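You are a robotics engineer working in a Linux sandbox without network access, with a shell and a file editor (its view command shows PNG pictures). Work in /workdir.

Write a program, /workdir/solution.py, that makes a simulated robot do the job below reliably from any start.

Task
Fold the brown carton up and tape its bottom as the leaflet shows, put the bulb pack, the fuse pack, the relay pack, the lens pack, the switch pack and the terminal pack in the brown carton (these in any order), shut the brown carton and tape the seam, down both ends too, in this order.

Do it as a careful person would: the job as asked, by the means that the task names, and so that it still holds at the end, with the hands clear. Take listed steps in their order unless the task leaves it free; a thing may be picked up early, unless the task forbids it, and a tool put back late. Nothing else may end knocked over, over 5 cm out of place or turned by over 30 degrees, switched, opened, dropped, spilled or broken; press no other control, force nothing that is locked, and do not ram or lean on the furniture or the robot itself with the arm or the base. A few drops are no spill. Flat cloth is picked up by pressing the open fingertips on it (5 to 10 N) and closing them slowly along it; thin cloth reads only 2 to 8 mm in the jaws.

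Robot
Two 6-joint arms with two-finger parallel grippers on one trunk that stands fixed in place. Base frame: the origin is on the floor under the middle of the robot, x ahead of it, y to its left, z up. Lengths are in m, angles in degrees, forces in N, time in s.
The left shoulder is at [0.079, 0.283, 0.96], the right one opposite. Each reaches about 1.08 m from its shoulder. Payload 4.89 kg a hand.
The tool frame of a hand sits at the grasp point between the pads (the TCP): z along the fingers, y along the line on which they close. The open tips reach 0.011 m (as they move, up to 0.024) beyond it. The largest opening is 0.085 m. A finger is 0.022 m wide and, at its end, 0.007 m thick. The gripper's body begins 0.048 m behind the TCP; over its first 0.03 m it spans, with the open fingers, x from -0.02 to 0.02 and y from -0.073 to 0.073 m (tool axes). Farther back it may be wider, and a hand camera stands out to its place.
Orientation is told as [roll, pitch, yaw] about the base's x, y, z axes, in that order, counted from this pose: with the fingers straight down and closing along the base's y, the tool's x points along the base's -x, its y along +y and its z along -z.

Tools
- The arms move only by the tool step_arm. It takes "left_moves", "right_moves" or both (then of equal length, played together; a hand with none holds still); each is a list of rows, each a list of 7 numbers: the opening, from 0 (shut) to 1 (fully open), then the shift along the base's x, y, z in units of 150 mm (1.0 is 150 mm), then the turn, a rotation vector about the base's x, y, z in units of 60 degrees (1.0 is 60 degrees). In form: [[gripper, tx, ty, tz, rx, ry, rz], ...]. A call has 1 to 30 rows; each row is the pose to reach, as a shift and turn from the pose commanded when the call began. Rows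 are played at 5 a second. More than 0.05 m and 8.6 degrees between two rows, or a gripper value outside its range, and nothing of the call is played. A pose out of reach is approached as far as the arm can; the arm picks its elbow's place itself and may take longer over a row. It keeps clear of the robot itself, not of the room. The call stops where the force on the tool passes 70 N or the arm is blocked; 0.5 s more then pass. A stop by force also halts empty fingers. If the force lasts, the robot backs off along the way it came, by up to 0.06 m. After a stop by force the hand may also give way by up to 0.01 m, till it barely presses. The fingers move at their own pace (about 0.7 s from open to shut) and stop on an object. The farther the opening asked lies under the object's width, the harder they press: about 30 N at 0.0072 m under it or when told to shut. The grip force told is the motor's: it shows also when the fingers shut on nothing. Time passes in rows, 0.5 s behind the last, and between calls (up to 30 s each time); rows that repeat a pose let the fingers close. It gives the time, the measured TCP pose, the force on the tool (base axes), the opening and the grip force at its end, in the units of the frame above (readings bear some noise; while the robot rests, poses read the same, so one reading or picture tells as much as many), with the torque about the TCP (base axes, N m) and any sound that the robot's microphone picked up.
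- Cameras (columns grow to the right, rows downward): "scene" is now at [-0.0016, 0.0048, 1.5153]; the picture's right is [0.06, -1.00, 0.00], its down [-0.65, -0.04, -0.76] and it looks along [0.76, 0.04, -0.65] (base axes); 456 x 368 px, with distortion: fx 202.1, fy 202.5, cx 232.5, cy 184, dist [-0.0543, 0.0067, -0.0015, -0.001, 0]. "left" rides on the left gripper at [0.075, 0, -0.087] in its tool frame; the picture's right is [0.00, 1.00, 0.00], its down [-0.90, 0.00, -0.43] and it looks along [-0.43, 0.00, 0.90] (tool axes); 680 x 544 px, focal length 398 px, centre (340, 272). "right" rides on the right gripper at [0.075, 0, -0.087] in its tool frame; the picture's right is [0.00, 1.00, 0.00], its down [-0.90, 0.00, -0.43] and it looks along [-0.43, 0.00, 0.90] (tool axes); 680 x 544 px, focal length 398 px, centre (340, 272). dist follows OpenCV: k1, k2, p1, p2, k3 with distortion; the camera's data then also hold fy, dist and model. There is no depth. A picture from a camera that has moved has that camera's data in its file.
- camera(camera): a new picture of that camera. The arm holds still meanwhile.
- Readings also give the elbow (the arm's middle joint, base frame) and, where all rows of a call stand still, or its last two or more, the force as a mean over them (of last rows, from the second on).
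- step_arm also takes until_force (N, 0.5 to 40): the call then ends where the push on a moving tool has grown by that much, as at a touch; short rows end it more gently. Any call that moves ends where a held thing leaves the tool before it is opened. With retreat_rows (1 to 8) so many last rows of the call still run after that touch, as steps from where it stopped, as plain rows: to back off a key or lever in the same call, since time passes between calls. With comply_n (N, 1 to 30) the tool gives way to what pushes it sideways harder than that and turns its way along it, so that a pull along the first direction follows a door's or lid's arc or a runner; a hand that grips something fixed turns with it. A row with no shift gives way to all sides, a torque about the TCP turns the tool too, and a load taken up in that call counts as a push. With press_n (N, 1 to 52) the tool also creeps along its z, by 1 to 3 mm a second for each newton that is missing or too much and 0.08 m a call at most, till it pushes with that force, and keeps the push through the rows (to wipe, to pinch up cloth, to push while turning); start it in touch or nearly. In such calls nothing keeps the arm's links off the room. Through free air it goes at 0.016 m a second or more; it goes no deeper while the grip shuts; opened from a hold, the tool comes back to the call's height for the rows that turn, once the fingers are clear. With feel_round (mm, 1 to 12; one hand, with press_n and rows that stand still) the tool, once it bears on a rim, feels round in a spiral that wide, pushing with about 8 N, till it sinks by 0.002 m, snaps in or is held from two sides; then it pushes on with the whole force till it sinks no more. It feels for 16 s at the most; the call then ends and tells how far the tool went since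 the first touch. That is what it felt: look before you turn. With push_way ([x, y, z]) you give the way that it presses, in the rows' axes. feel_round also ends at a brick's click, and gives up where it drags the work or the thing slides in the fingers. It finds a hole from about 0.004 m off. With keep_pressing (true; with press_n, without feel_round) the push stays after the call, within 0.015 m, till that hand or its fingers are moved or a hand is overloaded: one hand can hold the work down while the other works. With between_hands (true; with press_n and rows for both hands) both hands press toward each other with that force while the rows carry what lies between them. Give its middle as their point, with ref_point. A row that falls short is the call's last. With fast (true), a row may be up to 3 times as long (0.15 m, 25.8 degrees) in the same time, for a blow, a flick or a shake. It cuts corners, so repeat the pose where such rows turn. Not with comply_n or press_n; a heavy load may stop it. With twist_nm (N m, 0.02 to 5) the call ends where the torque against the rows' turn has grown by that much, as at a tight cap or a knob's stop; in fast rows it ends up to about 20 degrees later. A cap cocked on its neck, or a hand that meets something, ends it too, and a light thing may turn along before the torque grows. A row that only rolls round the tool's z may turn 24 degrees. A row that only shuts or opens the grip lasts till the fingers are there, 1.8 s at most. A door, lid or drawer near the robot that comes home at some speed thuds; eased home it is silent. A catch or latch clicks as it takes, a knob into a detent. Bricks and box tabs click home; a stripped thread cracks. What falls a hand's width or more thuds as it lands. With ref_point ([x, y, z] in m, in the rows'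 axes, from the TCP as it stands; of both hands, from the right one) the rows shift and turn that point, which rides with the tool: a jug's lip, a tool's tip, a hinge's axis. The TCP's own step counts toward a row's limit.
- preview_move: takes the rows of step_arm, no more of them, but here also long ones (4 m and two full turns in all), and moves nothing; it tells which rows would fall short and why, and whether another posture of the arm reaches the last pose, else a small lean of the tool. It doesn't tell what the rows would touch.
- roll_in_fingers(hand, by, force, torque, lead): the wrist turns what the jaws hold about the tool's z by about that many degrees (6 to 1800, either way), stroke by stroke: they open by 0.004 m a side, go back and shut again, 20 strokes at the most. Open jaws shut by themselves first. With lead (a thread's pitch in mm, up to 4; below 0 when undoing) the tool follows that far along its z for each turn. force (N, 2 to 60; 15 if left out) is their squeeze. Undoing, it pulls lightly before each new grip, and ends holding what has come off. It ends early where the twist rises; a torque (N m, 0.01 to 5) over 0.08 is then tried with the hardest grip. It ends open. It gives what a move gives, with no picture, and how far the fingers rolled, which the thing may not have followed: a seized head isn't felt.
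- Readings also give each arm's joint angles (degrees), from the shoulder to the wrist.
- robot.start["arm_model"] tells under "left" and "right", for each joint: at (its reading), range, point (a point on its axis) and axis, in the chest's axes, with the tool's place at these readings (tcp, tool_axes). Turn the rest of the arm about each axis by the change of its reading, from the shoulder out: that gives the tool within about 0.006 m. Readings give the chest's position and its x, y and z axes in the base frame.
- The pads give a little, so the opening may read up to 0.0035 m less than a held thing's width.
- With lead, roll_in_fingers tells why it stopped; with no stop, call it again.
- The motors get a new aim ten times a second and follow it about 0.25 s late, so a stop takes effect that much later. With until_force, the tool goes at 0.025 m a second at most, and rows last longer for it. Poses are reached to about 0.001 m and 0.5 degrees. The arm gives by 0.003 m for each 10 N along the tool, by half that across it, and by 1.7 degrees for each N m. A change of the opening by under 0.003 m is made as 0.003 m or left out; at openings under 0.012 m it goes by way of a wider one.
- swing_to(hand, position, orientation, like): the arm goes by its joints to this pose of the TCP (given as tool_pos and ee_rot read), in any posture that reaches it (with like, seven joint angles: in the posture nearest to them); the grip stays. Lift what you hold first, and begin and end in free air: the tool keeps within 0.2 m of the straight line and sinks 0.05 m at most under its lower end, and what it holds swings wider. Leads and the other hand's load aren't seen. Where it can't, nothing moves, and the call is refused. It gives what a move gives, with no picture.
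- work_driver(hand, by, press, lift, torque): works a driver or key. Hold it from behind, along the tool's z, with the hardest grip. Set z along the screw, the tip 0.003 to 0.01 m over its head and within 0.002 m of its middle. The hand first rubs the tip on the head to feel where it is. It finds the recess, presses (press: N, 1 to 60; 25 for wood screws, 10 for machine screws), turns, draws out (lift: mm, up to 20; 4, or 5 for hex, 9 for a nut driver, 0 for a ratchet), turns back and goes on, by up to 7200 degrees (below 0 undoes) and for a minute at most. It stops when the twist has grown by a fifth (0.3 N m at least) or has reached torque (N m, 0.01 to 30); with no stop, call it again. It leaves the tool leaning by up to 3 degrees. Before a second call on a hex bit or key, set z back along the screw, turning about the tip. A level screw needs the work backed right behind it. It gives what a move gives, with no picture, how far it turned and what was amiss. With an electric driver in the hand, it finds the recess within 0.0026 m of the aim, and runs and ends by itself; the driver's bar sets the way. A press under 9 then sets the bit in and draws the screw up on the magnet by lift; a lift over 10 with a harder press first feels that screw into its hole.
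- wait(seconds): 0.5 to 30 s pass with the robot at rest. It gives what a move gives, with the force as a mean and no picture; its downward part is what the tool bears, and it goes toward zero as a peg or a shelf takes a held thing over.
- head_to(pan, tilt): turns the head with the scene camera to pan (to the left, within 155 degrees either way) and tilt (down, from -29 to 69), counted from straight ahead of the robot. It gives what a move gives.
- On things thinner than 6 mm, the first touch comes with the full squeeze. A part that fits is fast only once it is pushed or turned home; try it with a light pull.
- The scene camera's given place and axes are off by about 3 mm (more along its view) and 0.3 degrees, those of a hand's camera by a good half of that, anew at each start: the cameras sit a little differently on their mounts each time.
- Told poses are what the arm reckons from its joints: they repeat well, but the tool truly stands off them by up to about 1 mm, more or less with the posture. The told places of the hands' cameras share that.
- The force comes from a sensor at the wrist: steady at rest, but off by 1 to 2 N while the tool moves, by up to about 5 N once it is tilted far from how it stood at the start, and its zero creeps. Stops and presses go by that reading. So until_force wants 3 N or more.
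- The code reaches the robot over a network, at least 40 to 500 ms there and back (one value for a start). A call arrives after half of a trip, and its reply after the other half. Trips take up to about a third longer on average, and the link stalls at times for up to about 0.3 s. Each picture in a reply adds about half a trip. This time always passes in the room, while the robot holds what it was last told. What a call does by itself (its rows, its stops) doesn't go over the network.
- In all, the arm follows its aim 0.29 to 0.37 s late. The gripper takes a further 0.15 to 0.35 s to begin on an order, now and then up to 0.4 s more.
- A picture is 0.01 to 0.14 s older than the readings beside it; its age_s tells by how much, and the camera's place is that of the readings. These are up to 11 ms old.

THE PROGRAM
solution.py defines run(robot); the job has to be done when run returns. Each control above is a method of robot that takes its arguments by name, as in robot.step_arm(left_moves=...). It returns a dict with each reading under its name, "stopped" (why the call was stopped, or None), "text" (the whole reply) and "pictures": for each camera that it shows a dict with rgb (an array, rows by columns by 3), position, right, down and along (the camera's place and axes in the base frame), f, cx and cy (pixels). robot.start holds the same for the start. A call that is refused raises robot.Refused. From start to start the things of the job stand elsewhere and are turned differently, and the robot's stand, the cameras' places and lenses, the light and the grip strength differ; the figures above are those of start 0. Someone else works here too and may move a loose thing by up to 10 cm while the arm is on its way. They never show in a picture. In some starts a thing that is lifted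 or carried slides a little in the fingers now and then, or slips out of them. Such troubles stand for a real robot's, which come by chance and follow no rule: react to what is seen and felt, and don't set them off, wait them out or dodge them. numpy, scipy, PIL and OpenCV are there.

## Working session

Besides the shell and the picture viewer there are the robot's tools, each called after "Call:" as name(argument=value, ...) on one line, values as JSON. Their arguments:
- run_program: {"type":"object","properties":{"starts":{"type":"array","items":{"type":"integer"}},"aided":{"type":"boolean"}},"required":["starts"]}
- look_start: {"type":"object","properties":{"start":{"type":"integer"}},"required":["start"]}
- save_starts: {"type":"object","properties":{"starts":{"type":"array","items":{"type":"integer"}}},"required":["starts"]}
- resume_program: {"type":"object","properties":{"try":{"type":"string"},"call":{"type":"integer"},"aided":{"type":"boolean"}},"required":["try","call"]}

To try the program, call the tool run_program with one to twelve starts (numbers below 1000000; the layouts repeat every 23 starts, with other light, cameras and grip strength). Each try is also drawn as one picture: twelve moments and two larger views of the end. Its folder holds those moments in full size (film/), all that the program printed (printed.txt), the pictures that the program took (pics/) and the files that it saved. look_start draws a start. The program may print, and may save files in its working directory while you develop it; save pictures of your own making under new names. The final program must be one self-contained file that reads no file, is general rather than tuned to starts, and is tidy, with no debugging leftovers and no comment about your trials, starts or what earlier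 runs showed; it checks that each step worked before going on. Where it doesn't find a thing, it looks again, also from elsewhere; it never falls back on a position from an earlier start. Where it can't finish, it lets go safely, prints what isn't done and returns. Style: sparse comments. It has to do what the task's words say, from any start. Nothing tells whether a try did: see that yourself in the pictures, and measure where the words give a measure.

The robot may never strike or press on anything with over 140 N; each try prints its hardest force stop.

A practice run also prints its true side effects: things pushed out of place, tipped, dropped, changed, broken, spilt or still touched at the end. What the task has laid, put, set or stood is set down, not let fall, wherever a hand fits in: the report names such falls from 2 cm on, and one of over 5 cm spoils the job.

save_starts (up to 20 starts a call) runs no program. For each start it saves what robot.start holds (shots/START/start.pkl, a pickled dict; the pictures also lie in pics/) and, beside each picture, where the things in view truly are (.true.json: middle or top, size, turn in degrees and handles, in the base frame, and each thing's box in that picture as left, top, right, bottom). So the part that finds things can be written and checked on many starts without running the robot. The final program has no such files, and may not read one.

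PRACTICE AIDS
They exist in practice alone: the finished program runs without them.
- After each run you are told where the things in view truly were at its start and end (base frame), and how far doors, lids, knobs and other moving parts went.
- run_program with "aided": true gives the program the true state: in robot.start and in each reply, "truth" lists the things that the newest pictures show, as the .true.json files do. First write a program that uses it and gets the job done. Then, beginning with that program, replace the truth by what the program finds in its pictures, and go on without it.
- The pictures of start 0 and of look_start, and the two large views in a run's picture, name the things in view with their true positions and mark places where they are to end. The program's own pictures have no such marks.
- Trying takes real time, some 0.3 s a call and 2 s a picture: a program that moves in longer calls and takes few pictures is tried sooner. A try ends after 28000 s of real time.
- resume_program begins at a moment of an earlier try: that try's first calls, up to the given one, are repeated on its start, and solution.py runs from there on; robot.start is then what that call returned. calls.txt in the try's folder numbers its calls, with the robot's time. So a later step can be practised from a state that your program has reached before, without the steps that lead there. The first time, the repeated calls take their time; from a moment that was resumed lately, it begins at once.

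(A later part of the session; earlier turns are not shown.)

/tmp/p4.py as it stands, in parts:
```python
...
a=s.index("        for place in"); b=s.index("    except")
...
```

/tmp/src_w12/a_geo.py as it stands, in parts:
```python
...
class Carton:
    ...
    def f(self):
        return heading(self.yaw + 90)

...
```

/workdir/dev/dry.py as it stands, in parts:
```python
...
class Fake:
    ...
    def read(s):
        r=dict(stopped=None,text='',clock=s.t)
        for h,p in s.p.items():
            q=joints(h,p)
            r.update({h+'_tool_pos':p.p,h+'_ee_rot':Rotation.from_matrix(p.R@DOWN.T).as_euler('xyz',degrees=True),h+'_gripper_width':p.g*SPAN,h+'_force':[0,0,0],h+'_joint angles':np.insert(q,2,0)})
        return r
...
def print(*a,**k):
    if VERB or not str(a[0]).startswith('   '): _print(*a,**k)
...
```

View /tmp/m1.png

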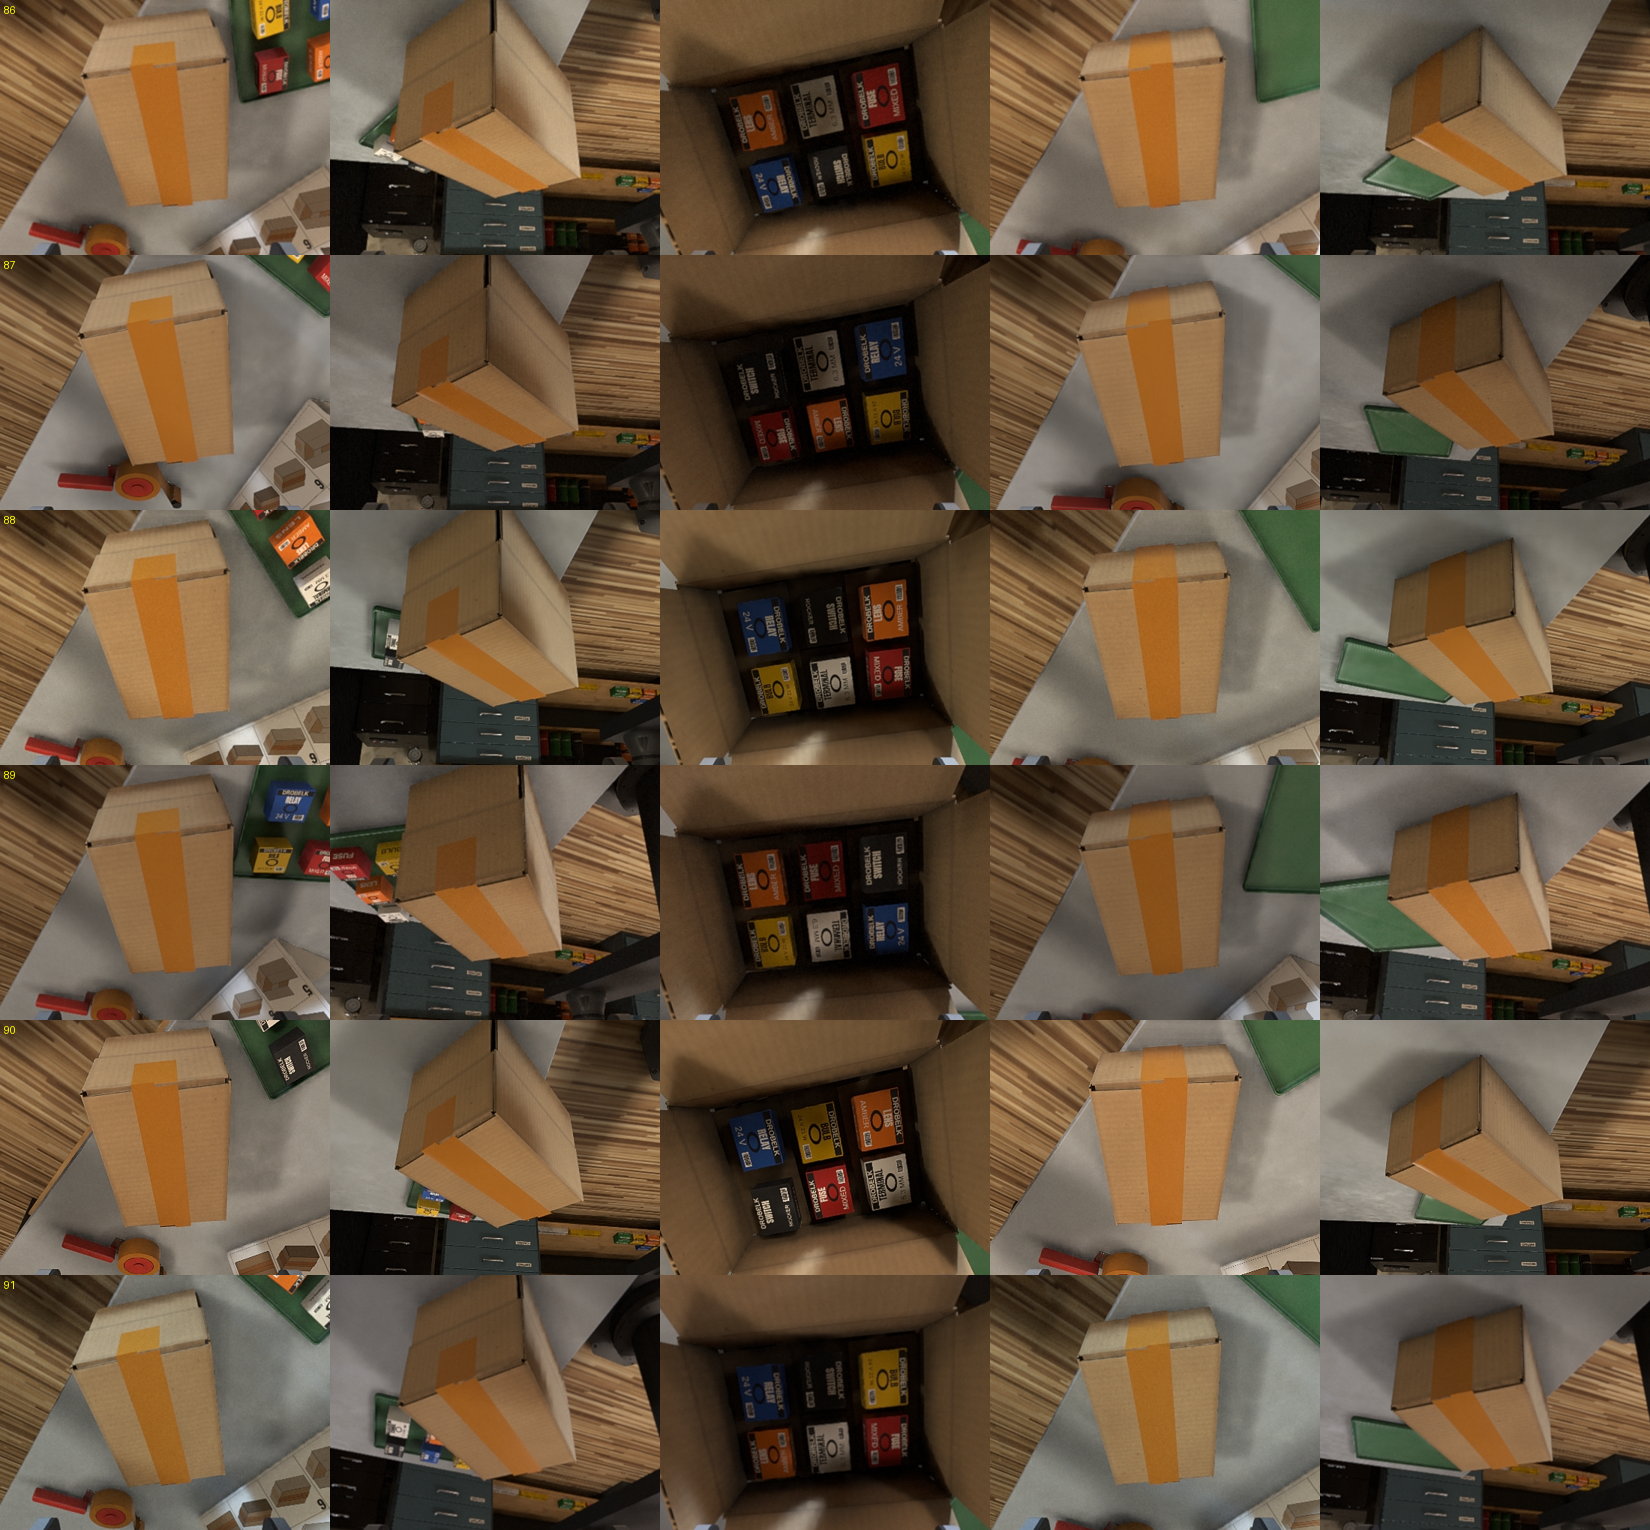

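View /tmp/m2.png

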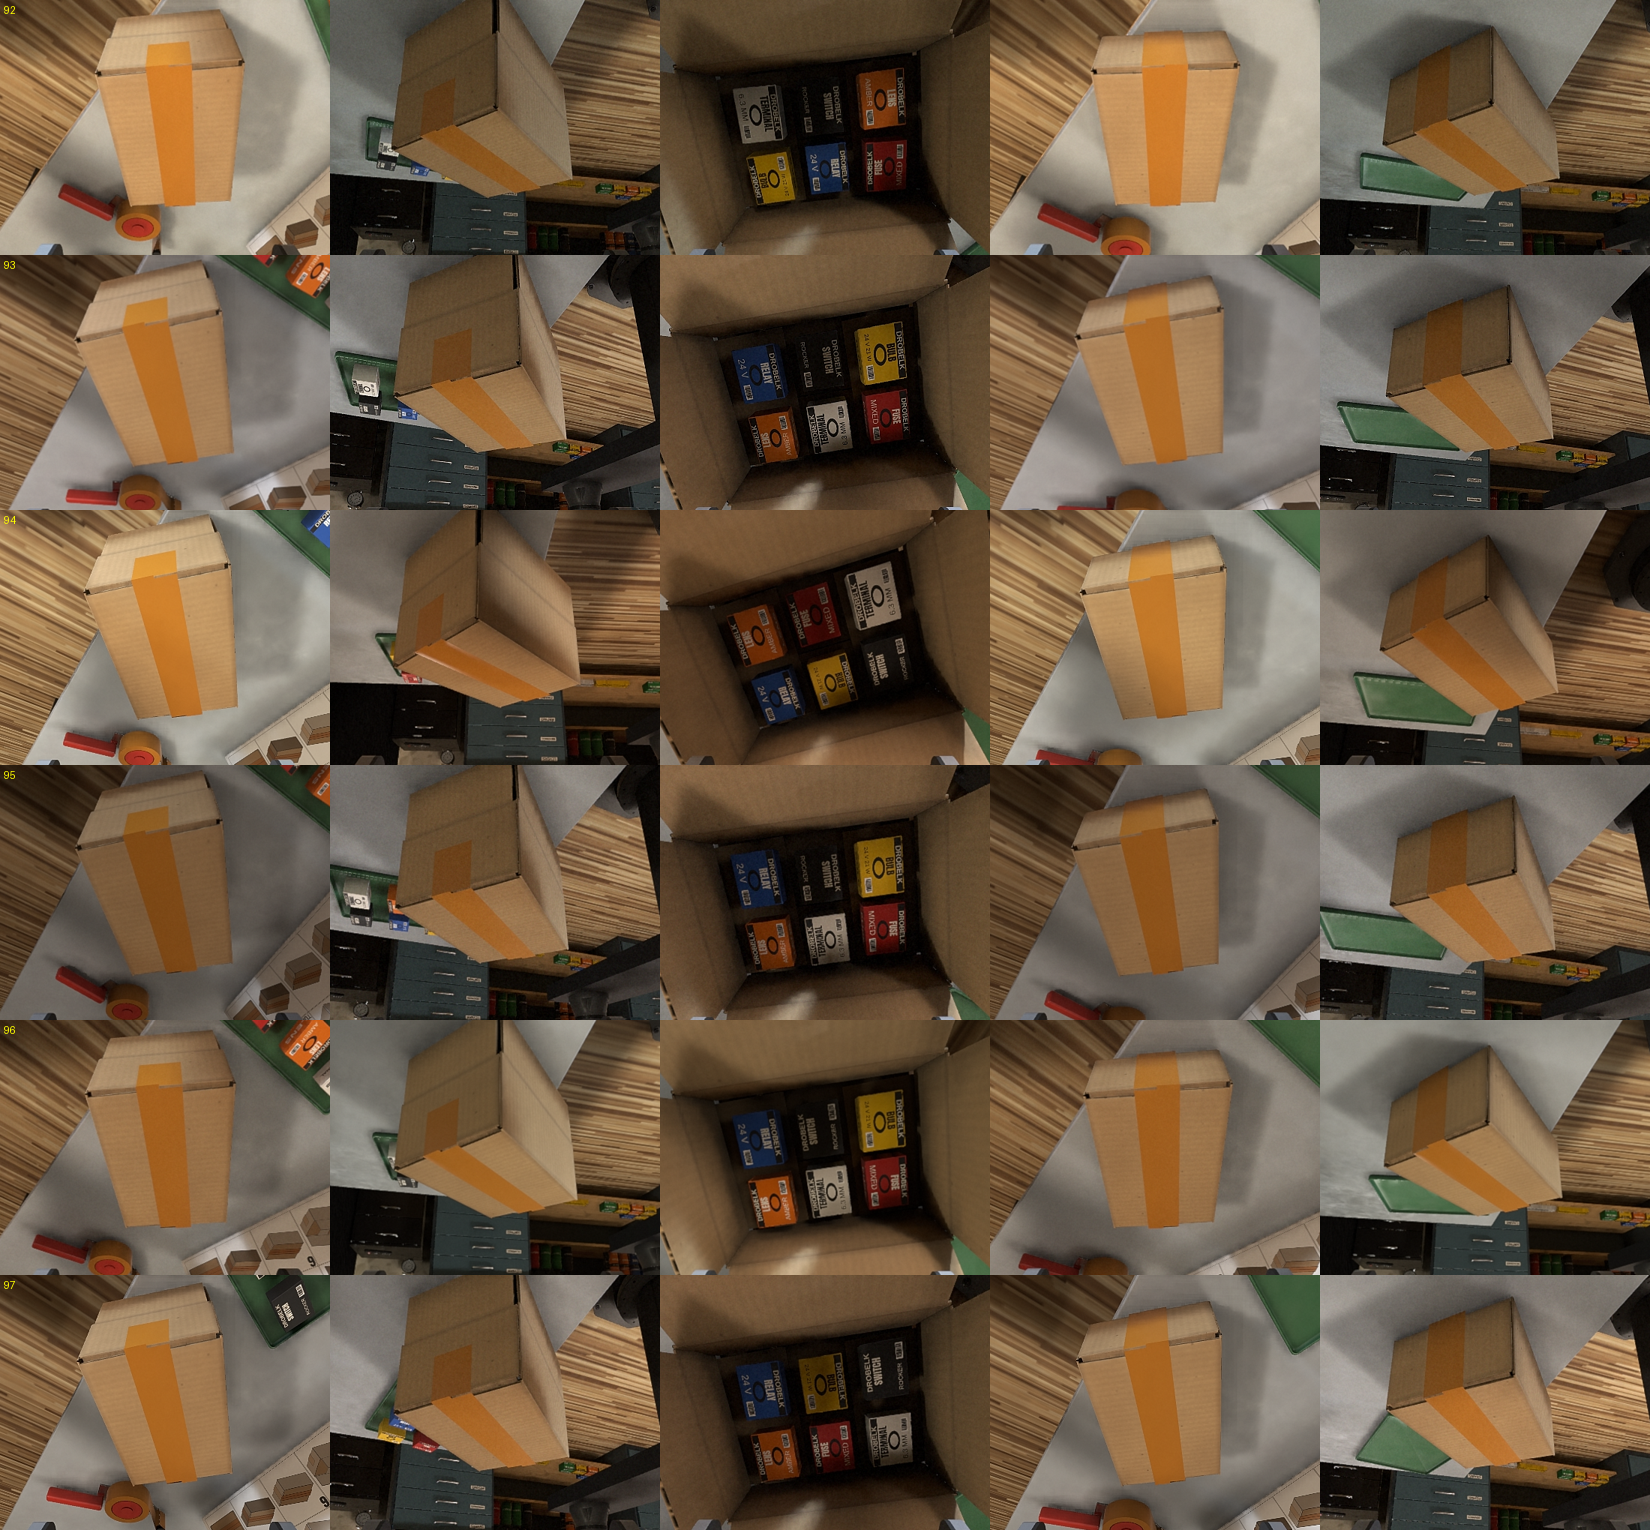

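```bash
cd /workdir; for k in $(seq 86 97); do echo -n "$k: "; ls runs/070_start$k/pics | grep png | grep -v ^000 | sed 's/_left.png/L/;s/_right.png/R/' | sed 's/^0*//' | tr '\n' ' ' | sed -E 's/([0-9]+)L [0-9]+R/\1LR/g'; echo; done; grep -h -v "step_arm$\|wait$\|camera$" runs/070_*/calls.txt | sed -E 's/^[0-9]+ [0-9.]+ s //; s/[0-9.]+/N/g' | cut -c1-90 | sort | uniq -c | sort -rn | head
```

```text
86: 6LR 14LR 42LR 49LR 65LR 72LR 81LR 88LR 98LR 104LR 127R 132R 137R 143L 148L 208LR 215LR 239LR 247LR 272LR 277R 287LR 292LR 300LR 305LR 326R 330R 344R 350R 365R 371L 386LR 408R 413L 428LR 450R 455L 471LR 492R 497LR 503R 508LR 516LR 521LR 542R 546R 549R 555L 559L 613LR 
87: 6LR 15LR 41LR 48LR 63LR 70LR 80LR 86LR 109R 114R 119R 126L 130L 181LR 188LR 210LR 217LR 242LR 247R 257LR 263LR 270LR 276LR 296R 301R 317R 322R 337R 343LR 365R 370R 385R 391R 406R 413R 425R 432LR 438R 442LR 451LR 457LR 478R 482R 486R 492L 496L 544LR 
88: 6LR 15LR 42LR 49LR 64LR 71LR 81LR 87LR 110R 115R 120R 127L 131L 198LR 205LR 229LR 237LR 260LR 266R 275LR 281LR 288LR 294LR 307R 313L 321L 335LR 354R 359R 372R 378R 390R 395R 406R 410R 423R 428L 442LR 460R 464LR 471R 475LR 483LR 489LR 510R 514R 519R 525L 529L 581LR 
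89: 6LR 15LR 42LR 49LR 64LR 71LR 80LR 86LR 110R 115R 119R 126L 131L 186LR 192LR 216LR 224LR 248LR 253R 263LR 268LR 276LR 281LR 302R 307R 323R 338R 344R 350LR 373R 378R 393R 398R 411R 416R 429R 433LR 439R 443LR 451LR 457LR 478R 482R 486R 492L 497L 555LR 
90: 6LR 11R 21LR 28LR 57LR 65LR 81LR 88LR 97LR 104LR 114LR 120LR 143R 147R 151R 157L 162L 217LR 224LR 249LR 256LR 280LR 285R 296LR 301LR 309LR 314LR 333R 337R 350R 356R 370R 377R 390R 396L 409LR 427R 434L 447LR 466R 470LR 477R 481LR 489LR 496LR 504LR 509LR 532R 536R 539R 545L 550L 599LR 
91: 6LR 15LR 41LR 48LR 63LR 70LR 80LR 86LR 109R 114R 118R 125L 130L 193LR 200LR 224LR 231LR 256LR 261R 271LR 277LR 284LR 290LR 310R 315R 329R 335LR 357R 363R 374R 380R 395R 400R 414R 419R 434R 439LR 445R 449LR 457LR 463LR 484R 488R 492R 498L 507LR 513R 523R 528LR 539R 543R 548R 554L 558L 618LR 
92: 7LR 16LR 44LR 51LR 67LR 74LR 83LR 89LR 113R 118R 123R 129L 134L 190LR 197LR 221LR 229LR 254LR 259R 269LR 274LR 282LR 287LR 308R 312R 327R 332R 347R 352L 368L 373LR 393R 399L 414L 418L 434LR 452R 457LR 463R 467LR 476LR 482LR 503R 507R 511R 517L 522L 579LR 
93: 6LR 15LR 42LR 49LR 64LR 71LR 81LR 87LR 110R 115R 120R 126L 137LR 144R 153R 165R 171LR 185R 189R 194R 200L 209LR 216R 219R 229R 235LR 246R 251R 255R 261L 266L 319LR 326LR 349LR 357LR 380LR 386R 395LR 400LR 408LR 413LR 434R 438R 454R 459R 474R 479R 494R 499R 515R 520R 534R 539LR 545R 549LR 557LR 563LR 583R 588R 591R 597L 601L 648LR 
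94: 5LR 10R 20LR 28LR 56LR 63LR 78LR 85LR 95LR 102LR 112LR 118LR 141R 145R 149R 155L 160L 218LR 225LR 246LR 254LR 277LR 283R 294LR 299LR 306LR 312LR 333R 338R 351R 356R 369R 374R 386R 390R 396L 411LR 429R 434L 446LR 465R 470LR 477R 483LR 491LR 496LR 517R 521R 524R 531L 535L 586LR 
95: 7LR 16LR 43LR 50LR 65LR 72LR 81LR 87LR 111R 115R 119R 126L 130L 183LR 189LR 213LR 221LR 247LR 252R 262LR 267LR 275LR 281LR 302R 306R 321R 327R 342R 347R 362R 367R 382R 388L 402L 408LR 414R 418LR 426LR 432LR 453R 457R 460R 466L 471L 525LR 
96: 6LR 15LR 43LR 50LR 66LR 73LR 82LR 88LR 109R 114R 119R 126L 130L 184LR 191LR 215LR 222LR 250LR 255R 265LR 270LR 278LR 283LR 304R 308R 324R 328R 343R 350L 364L 369LR 392R 398L 413LR 432R 438L 443L 457LR 478R 482LR 489R 493LR 501LR 508LR 528R 532R 537R 543L 547L 603LR 
97: 6LR 15LR 42LR 49LR 64LR 71LR 80LR 86LR 95LR 101LR 124R 129R 133R 140L 145L 203LR 209LR 233LR 241LR 266LR 271R 281LR 286LR 294LR 299LR 320R 324R 340R 344R 359R 365R 380R 385R 400R 405R 420R 424LR 430R 434LR 442LR 448LR 469R 473R 477R 483L 488L 544LR 
```

```bash
cd /workdir; cat > /tmp/mm.py <<'EOF'
import glob,numpy as np
from PIL import Image,ImageDraw
R=[(91,[492,498,508,513,523,529]),(93,[126,138,144,200,210,216]),(88,[295,307,313,321,335,354]),(96,[414,432,438,443,457,458]),(94,[374,386,390,396,411,412]),(92,[393,399,414,418,434,435])]
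rows=[]
for k,ns in R:
    ims=[]
    for n in ns:
        fs=sorted(glob.glob('runs/070_start%d/pics/*.png'%k),key=lambda f:(int(f.split('/')[-1][:3])<n,int(f.split('/')[-1][:3])))
        im=Image.open(fs[0]).convert('RGB').resize((290,232)); ImageDraw.Draw(im).text((4,4),'%d %s'%(k,fs[0].split('/')[-1]),fill='yellow'); ims.append(im)
    rows.append(np.hstack(ims))
Image.fromarray(np.vstack(rows)).save('/tmp/m.png')
EOF
python3 /tmp/mm.py
```

```text
(no output)
```

View /tmp/m.png

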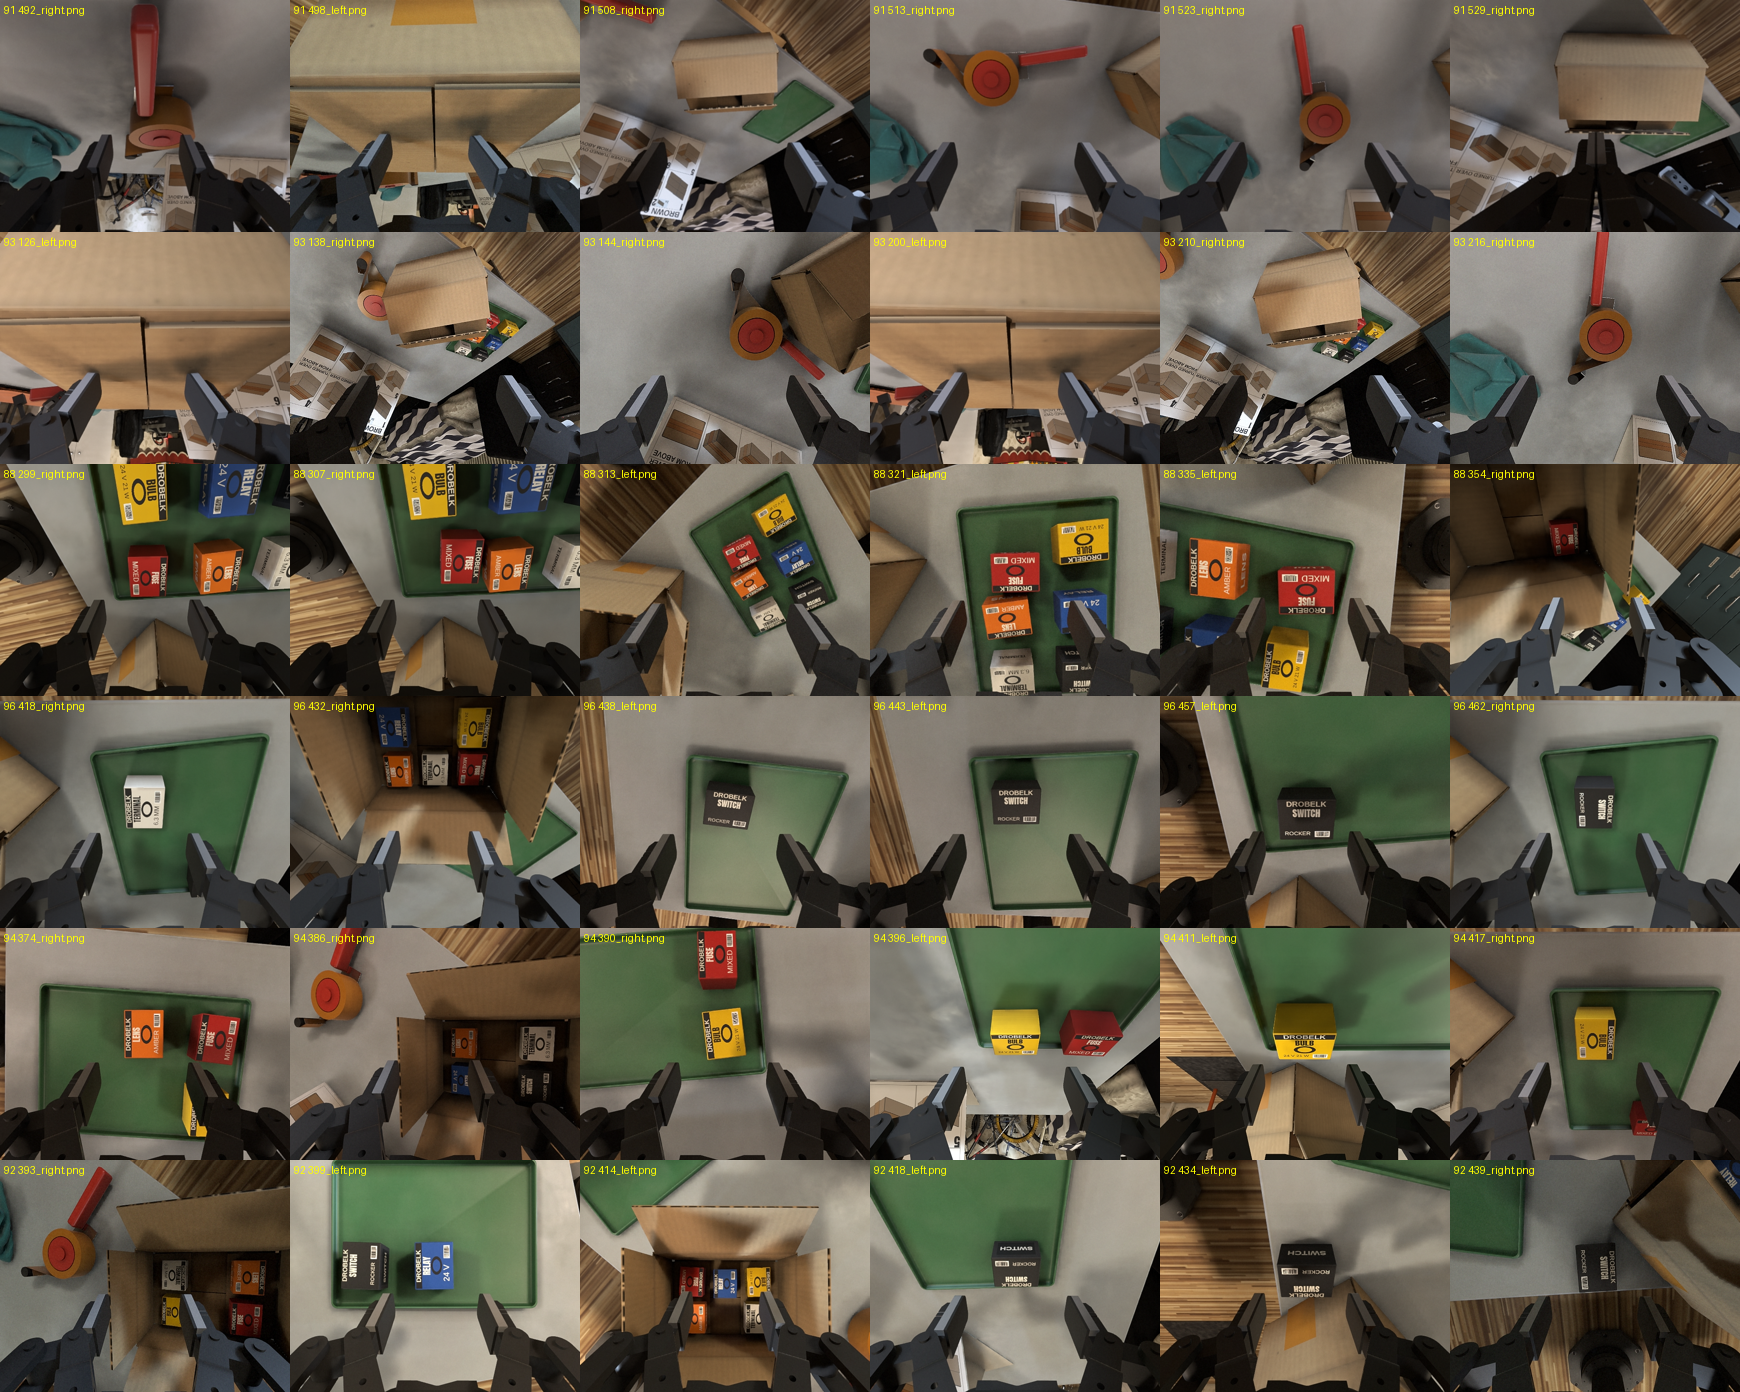

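```bash
cd /workdir; cmp solution.py runs/070_start97/solution.py && echo same; grep -n "open(\|pickle\|truth\|print(\|imwrite\|\.save(\|np.load" solution.py; grep -n "#" solution.py | grep -v -- "-----" | cut -c1-140; grep -n -i "trial\|debug\|start [0-9]\|earlier run\|todo" solution.py; python3 - <<'EOF'
import ast,re
s=open('/workdir/solution.py').read(); t=ast.parse(s)
names=[n.name for n in ast.walk(t) if isinstance(n,(ast.FunctionDef,ast.ClassDef))]
names+=[x.id for n in t.body if isinstance(n,ast.Assign) for tg in n.targets for x in ast.walk(tg) if isinstance(x,ast.Name)]
names+=[(a.asname or a.name) for n in t.body if isinstance(n,(ast.Import,ast.ImportFrom)) for a in n.names]
print('unused:',[n for n in set(names) if len(re.findall(r'\b'+n+r'\b',s))<2])
EOF
```

```text
same
1354:def footprint(boxes):
1519:            yield from itertools.islice((spot for spot in places if gap(footprint(walls(spot)), things) > clear), 1)
1544:            if gap(footprint(blended(flat, place, 0.5).boxes()), things) < min(0.0, gap(footprint(flat.boxes()), things) - 0.001):
1776:        gaps = [gap(footprint(gun_between(gun, goal, t).boxes()), boxes[1:]) for t in np.linspace(0, 1, 16)]
2021:            if gap(footprint(berth.pack.boxes()), others) > -0.002 and all(math.dist(berth.pack.middle, p) > 0.015 for p in self.barred):
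2234:        print('Not done: %s (%s).' % (', '.join(undone), reasons[0]))
326:# The tape gun's own axes: x along the handle toward the head, y toward the roll, z along the roll's axis.
469:        # an outline has a plain ground outside it, unlike print
476:        # card is warmer than the table, but not than the floor in front of it
915:                # close to its ends, a way need not have more room than they have
944:# Each plan is a dict of stages, and each stage gives the poses for one hand or for both.
1026:    # the carton's foot drags till it hangs, and is then swung out to the left
unused: ['run']
```

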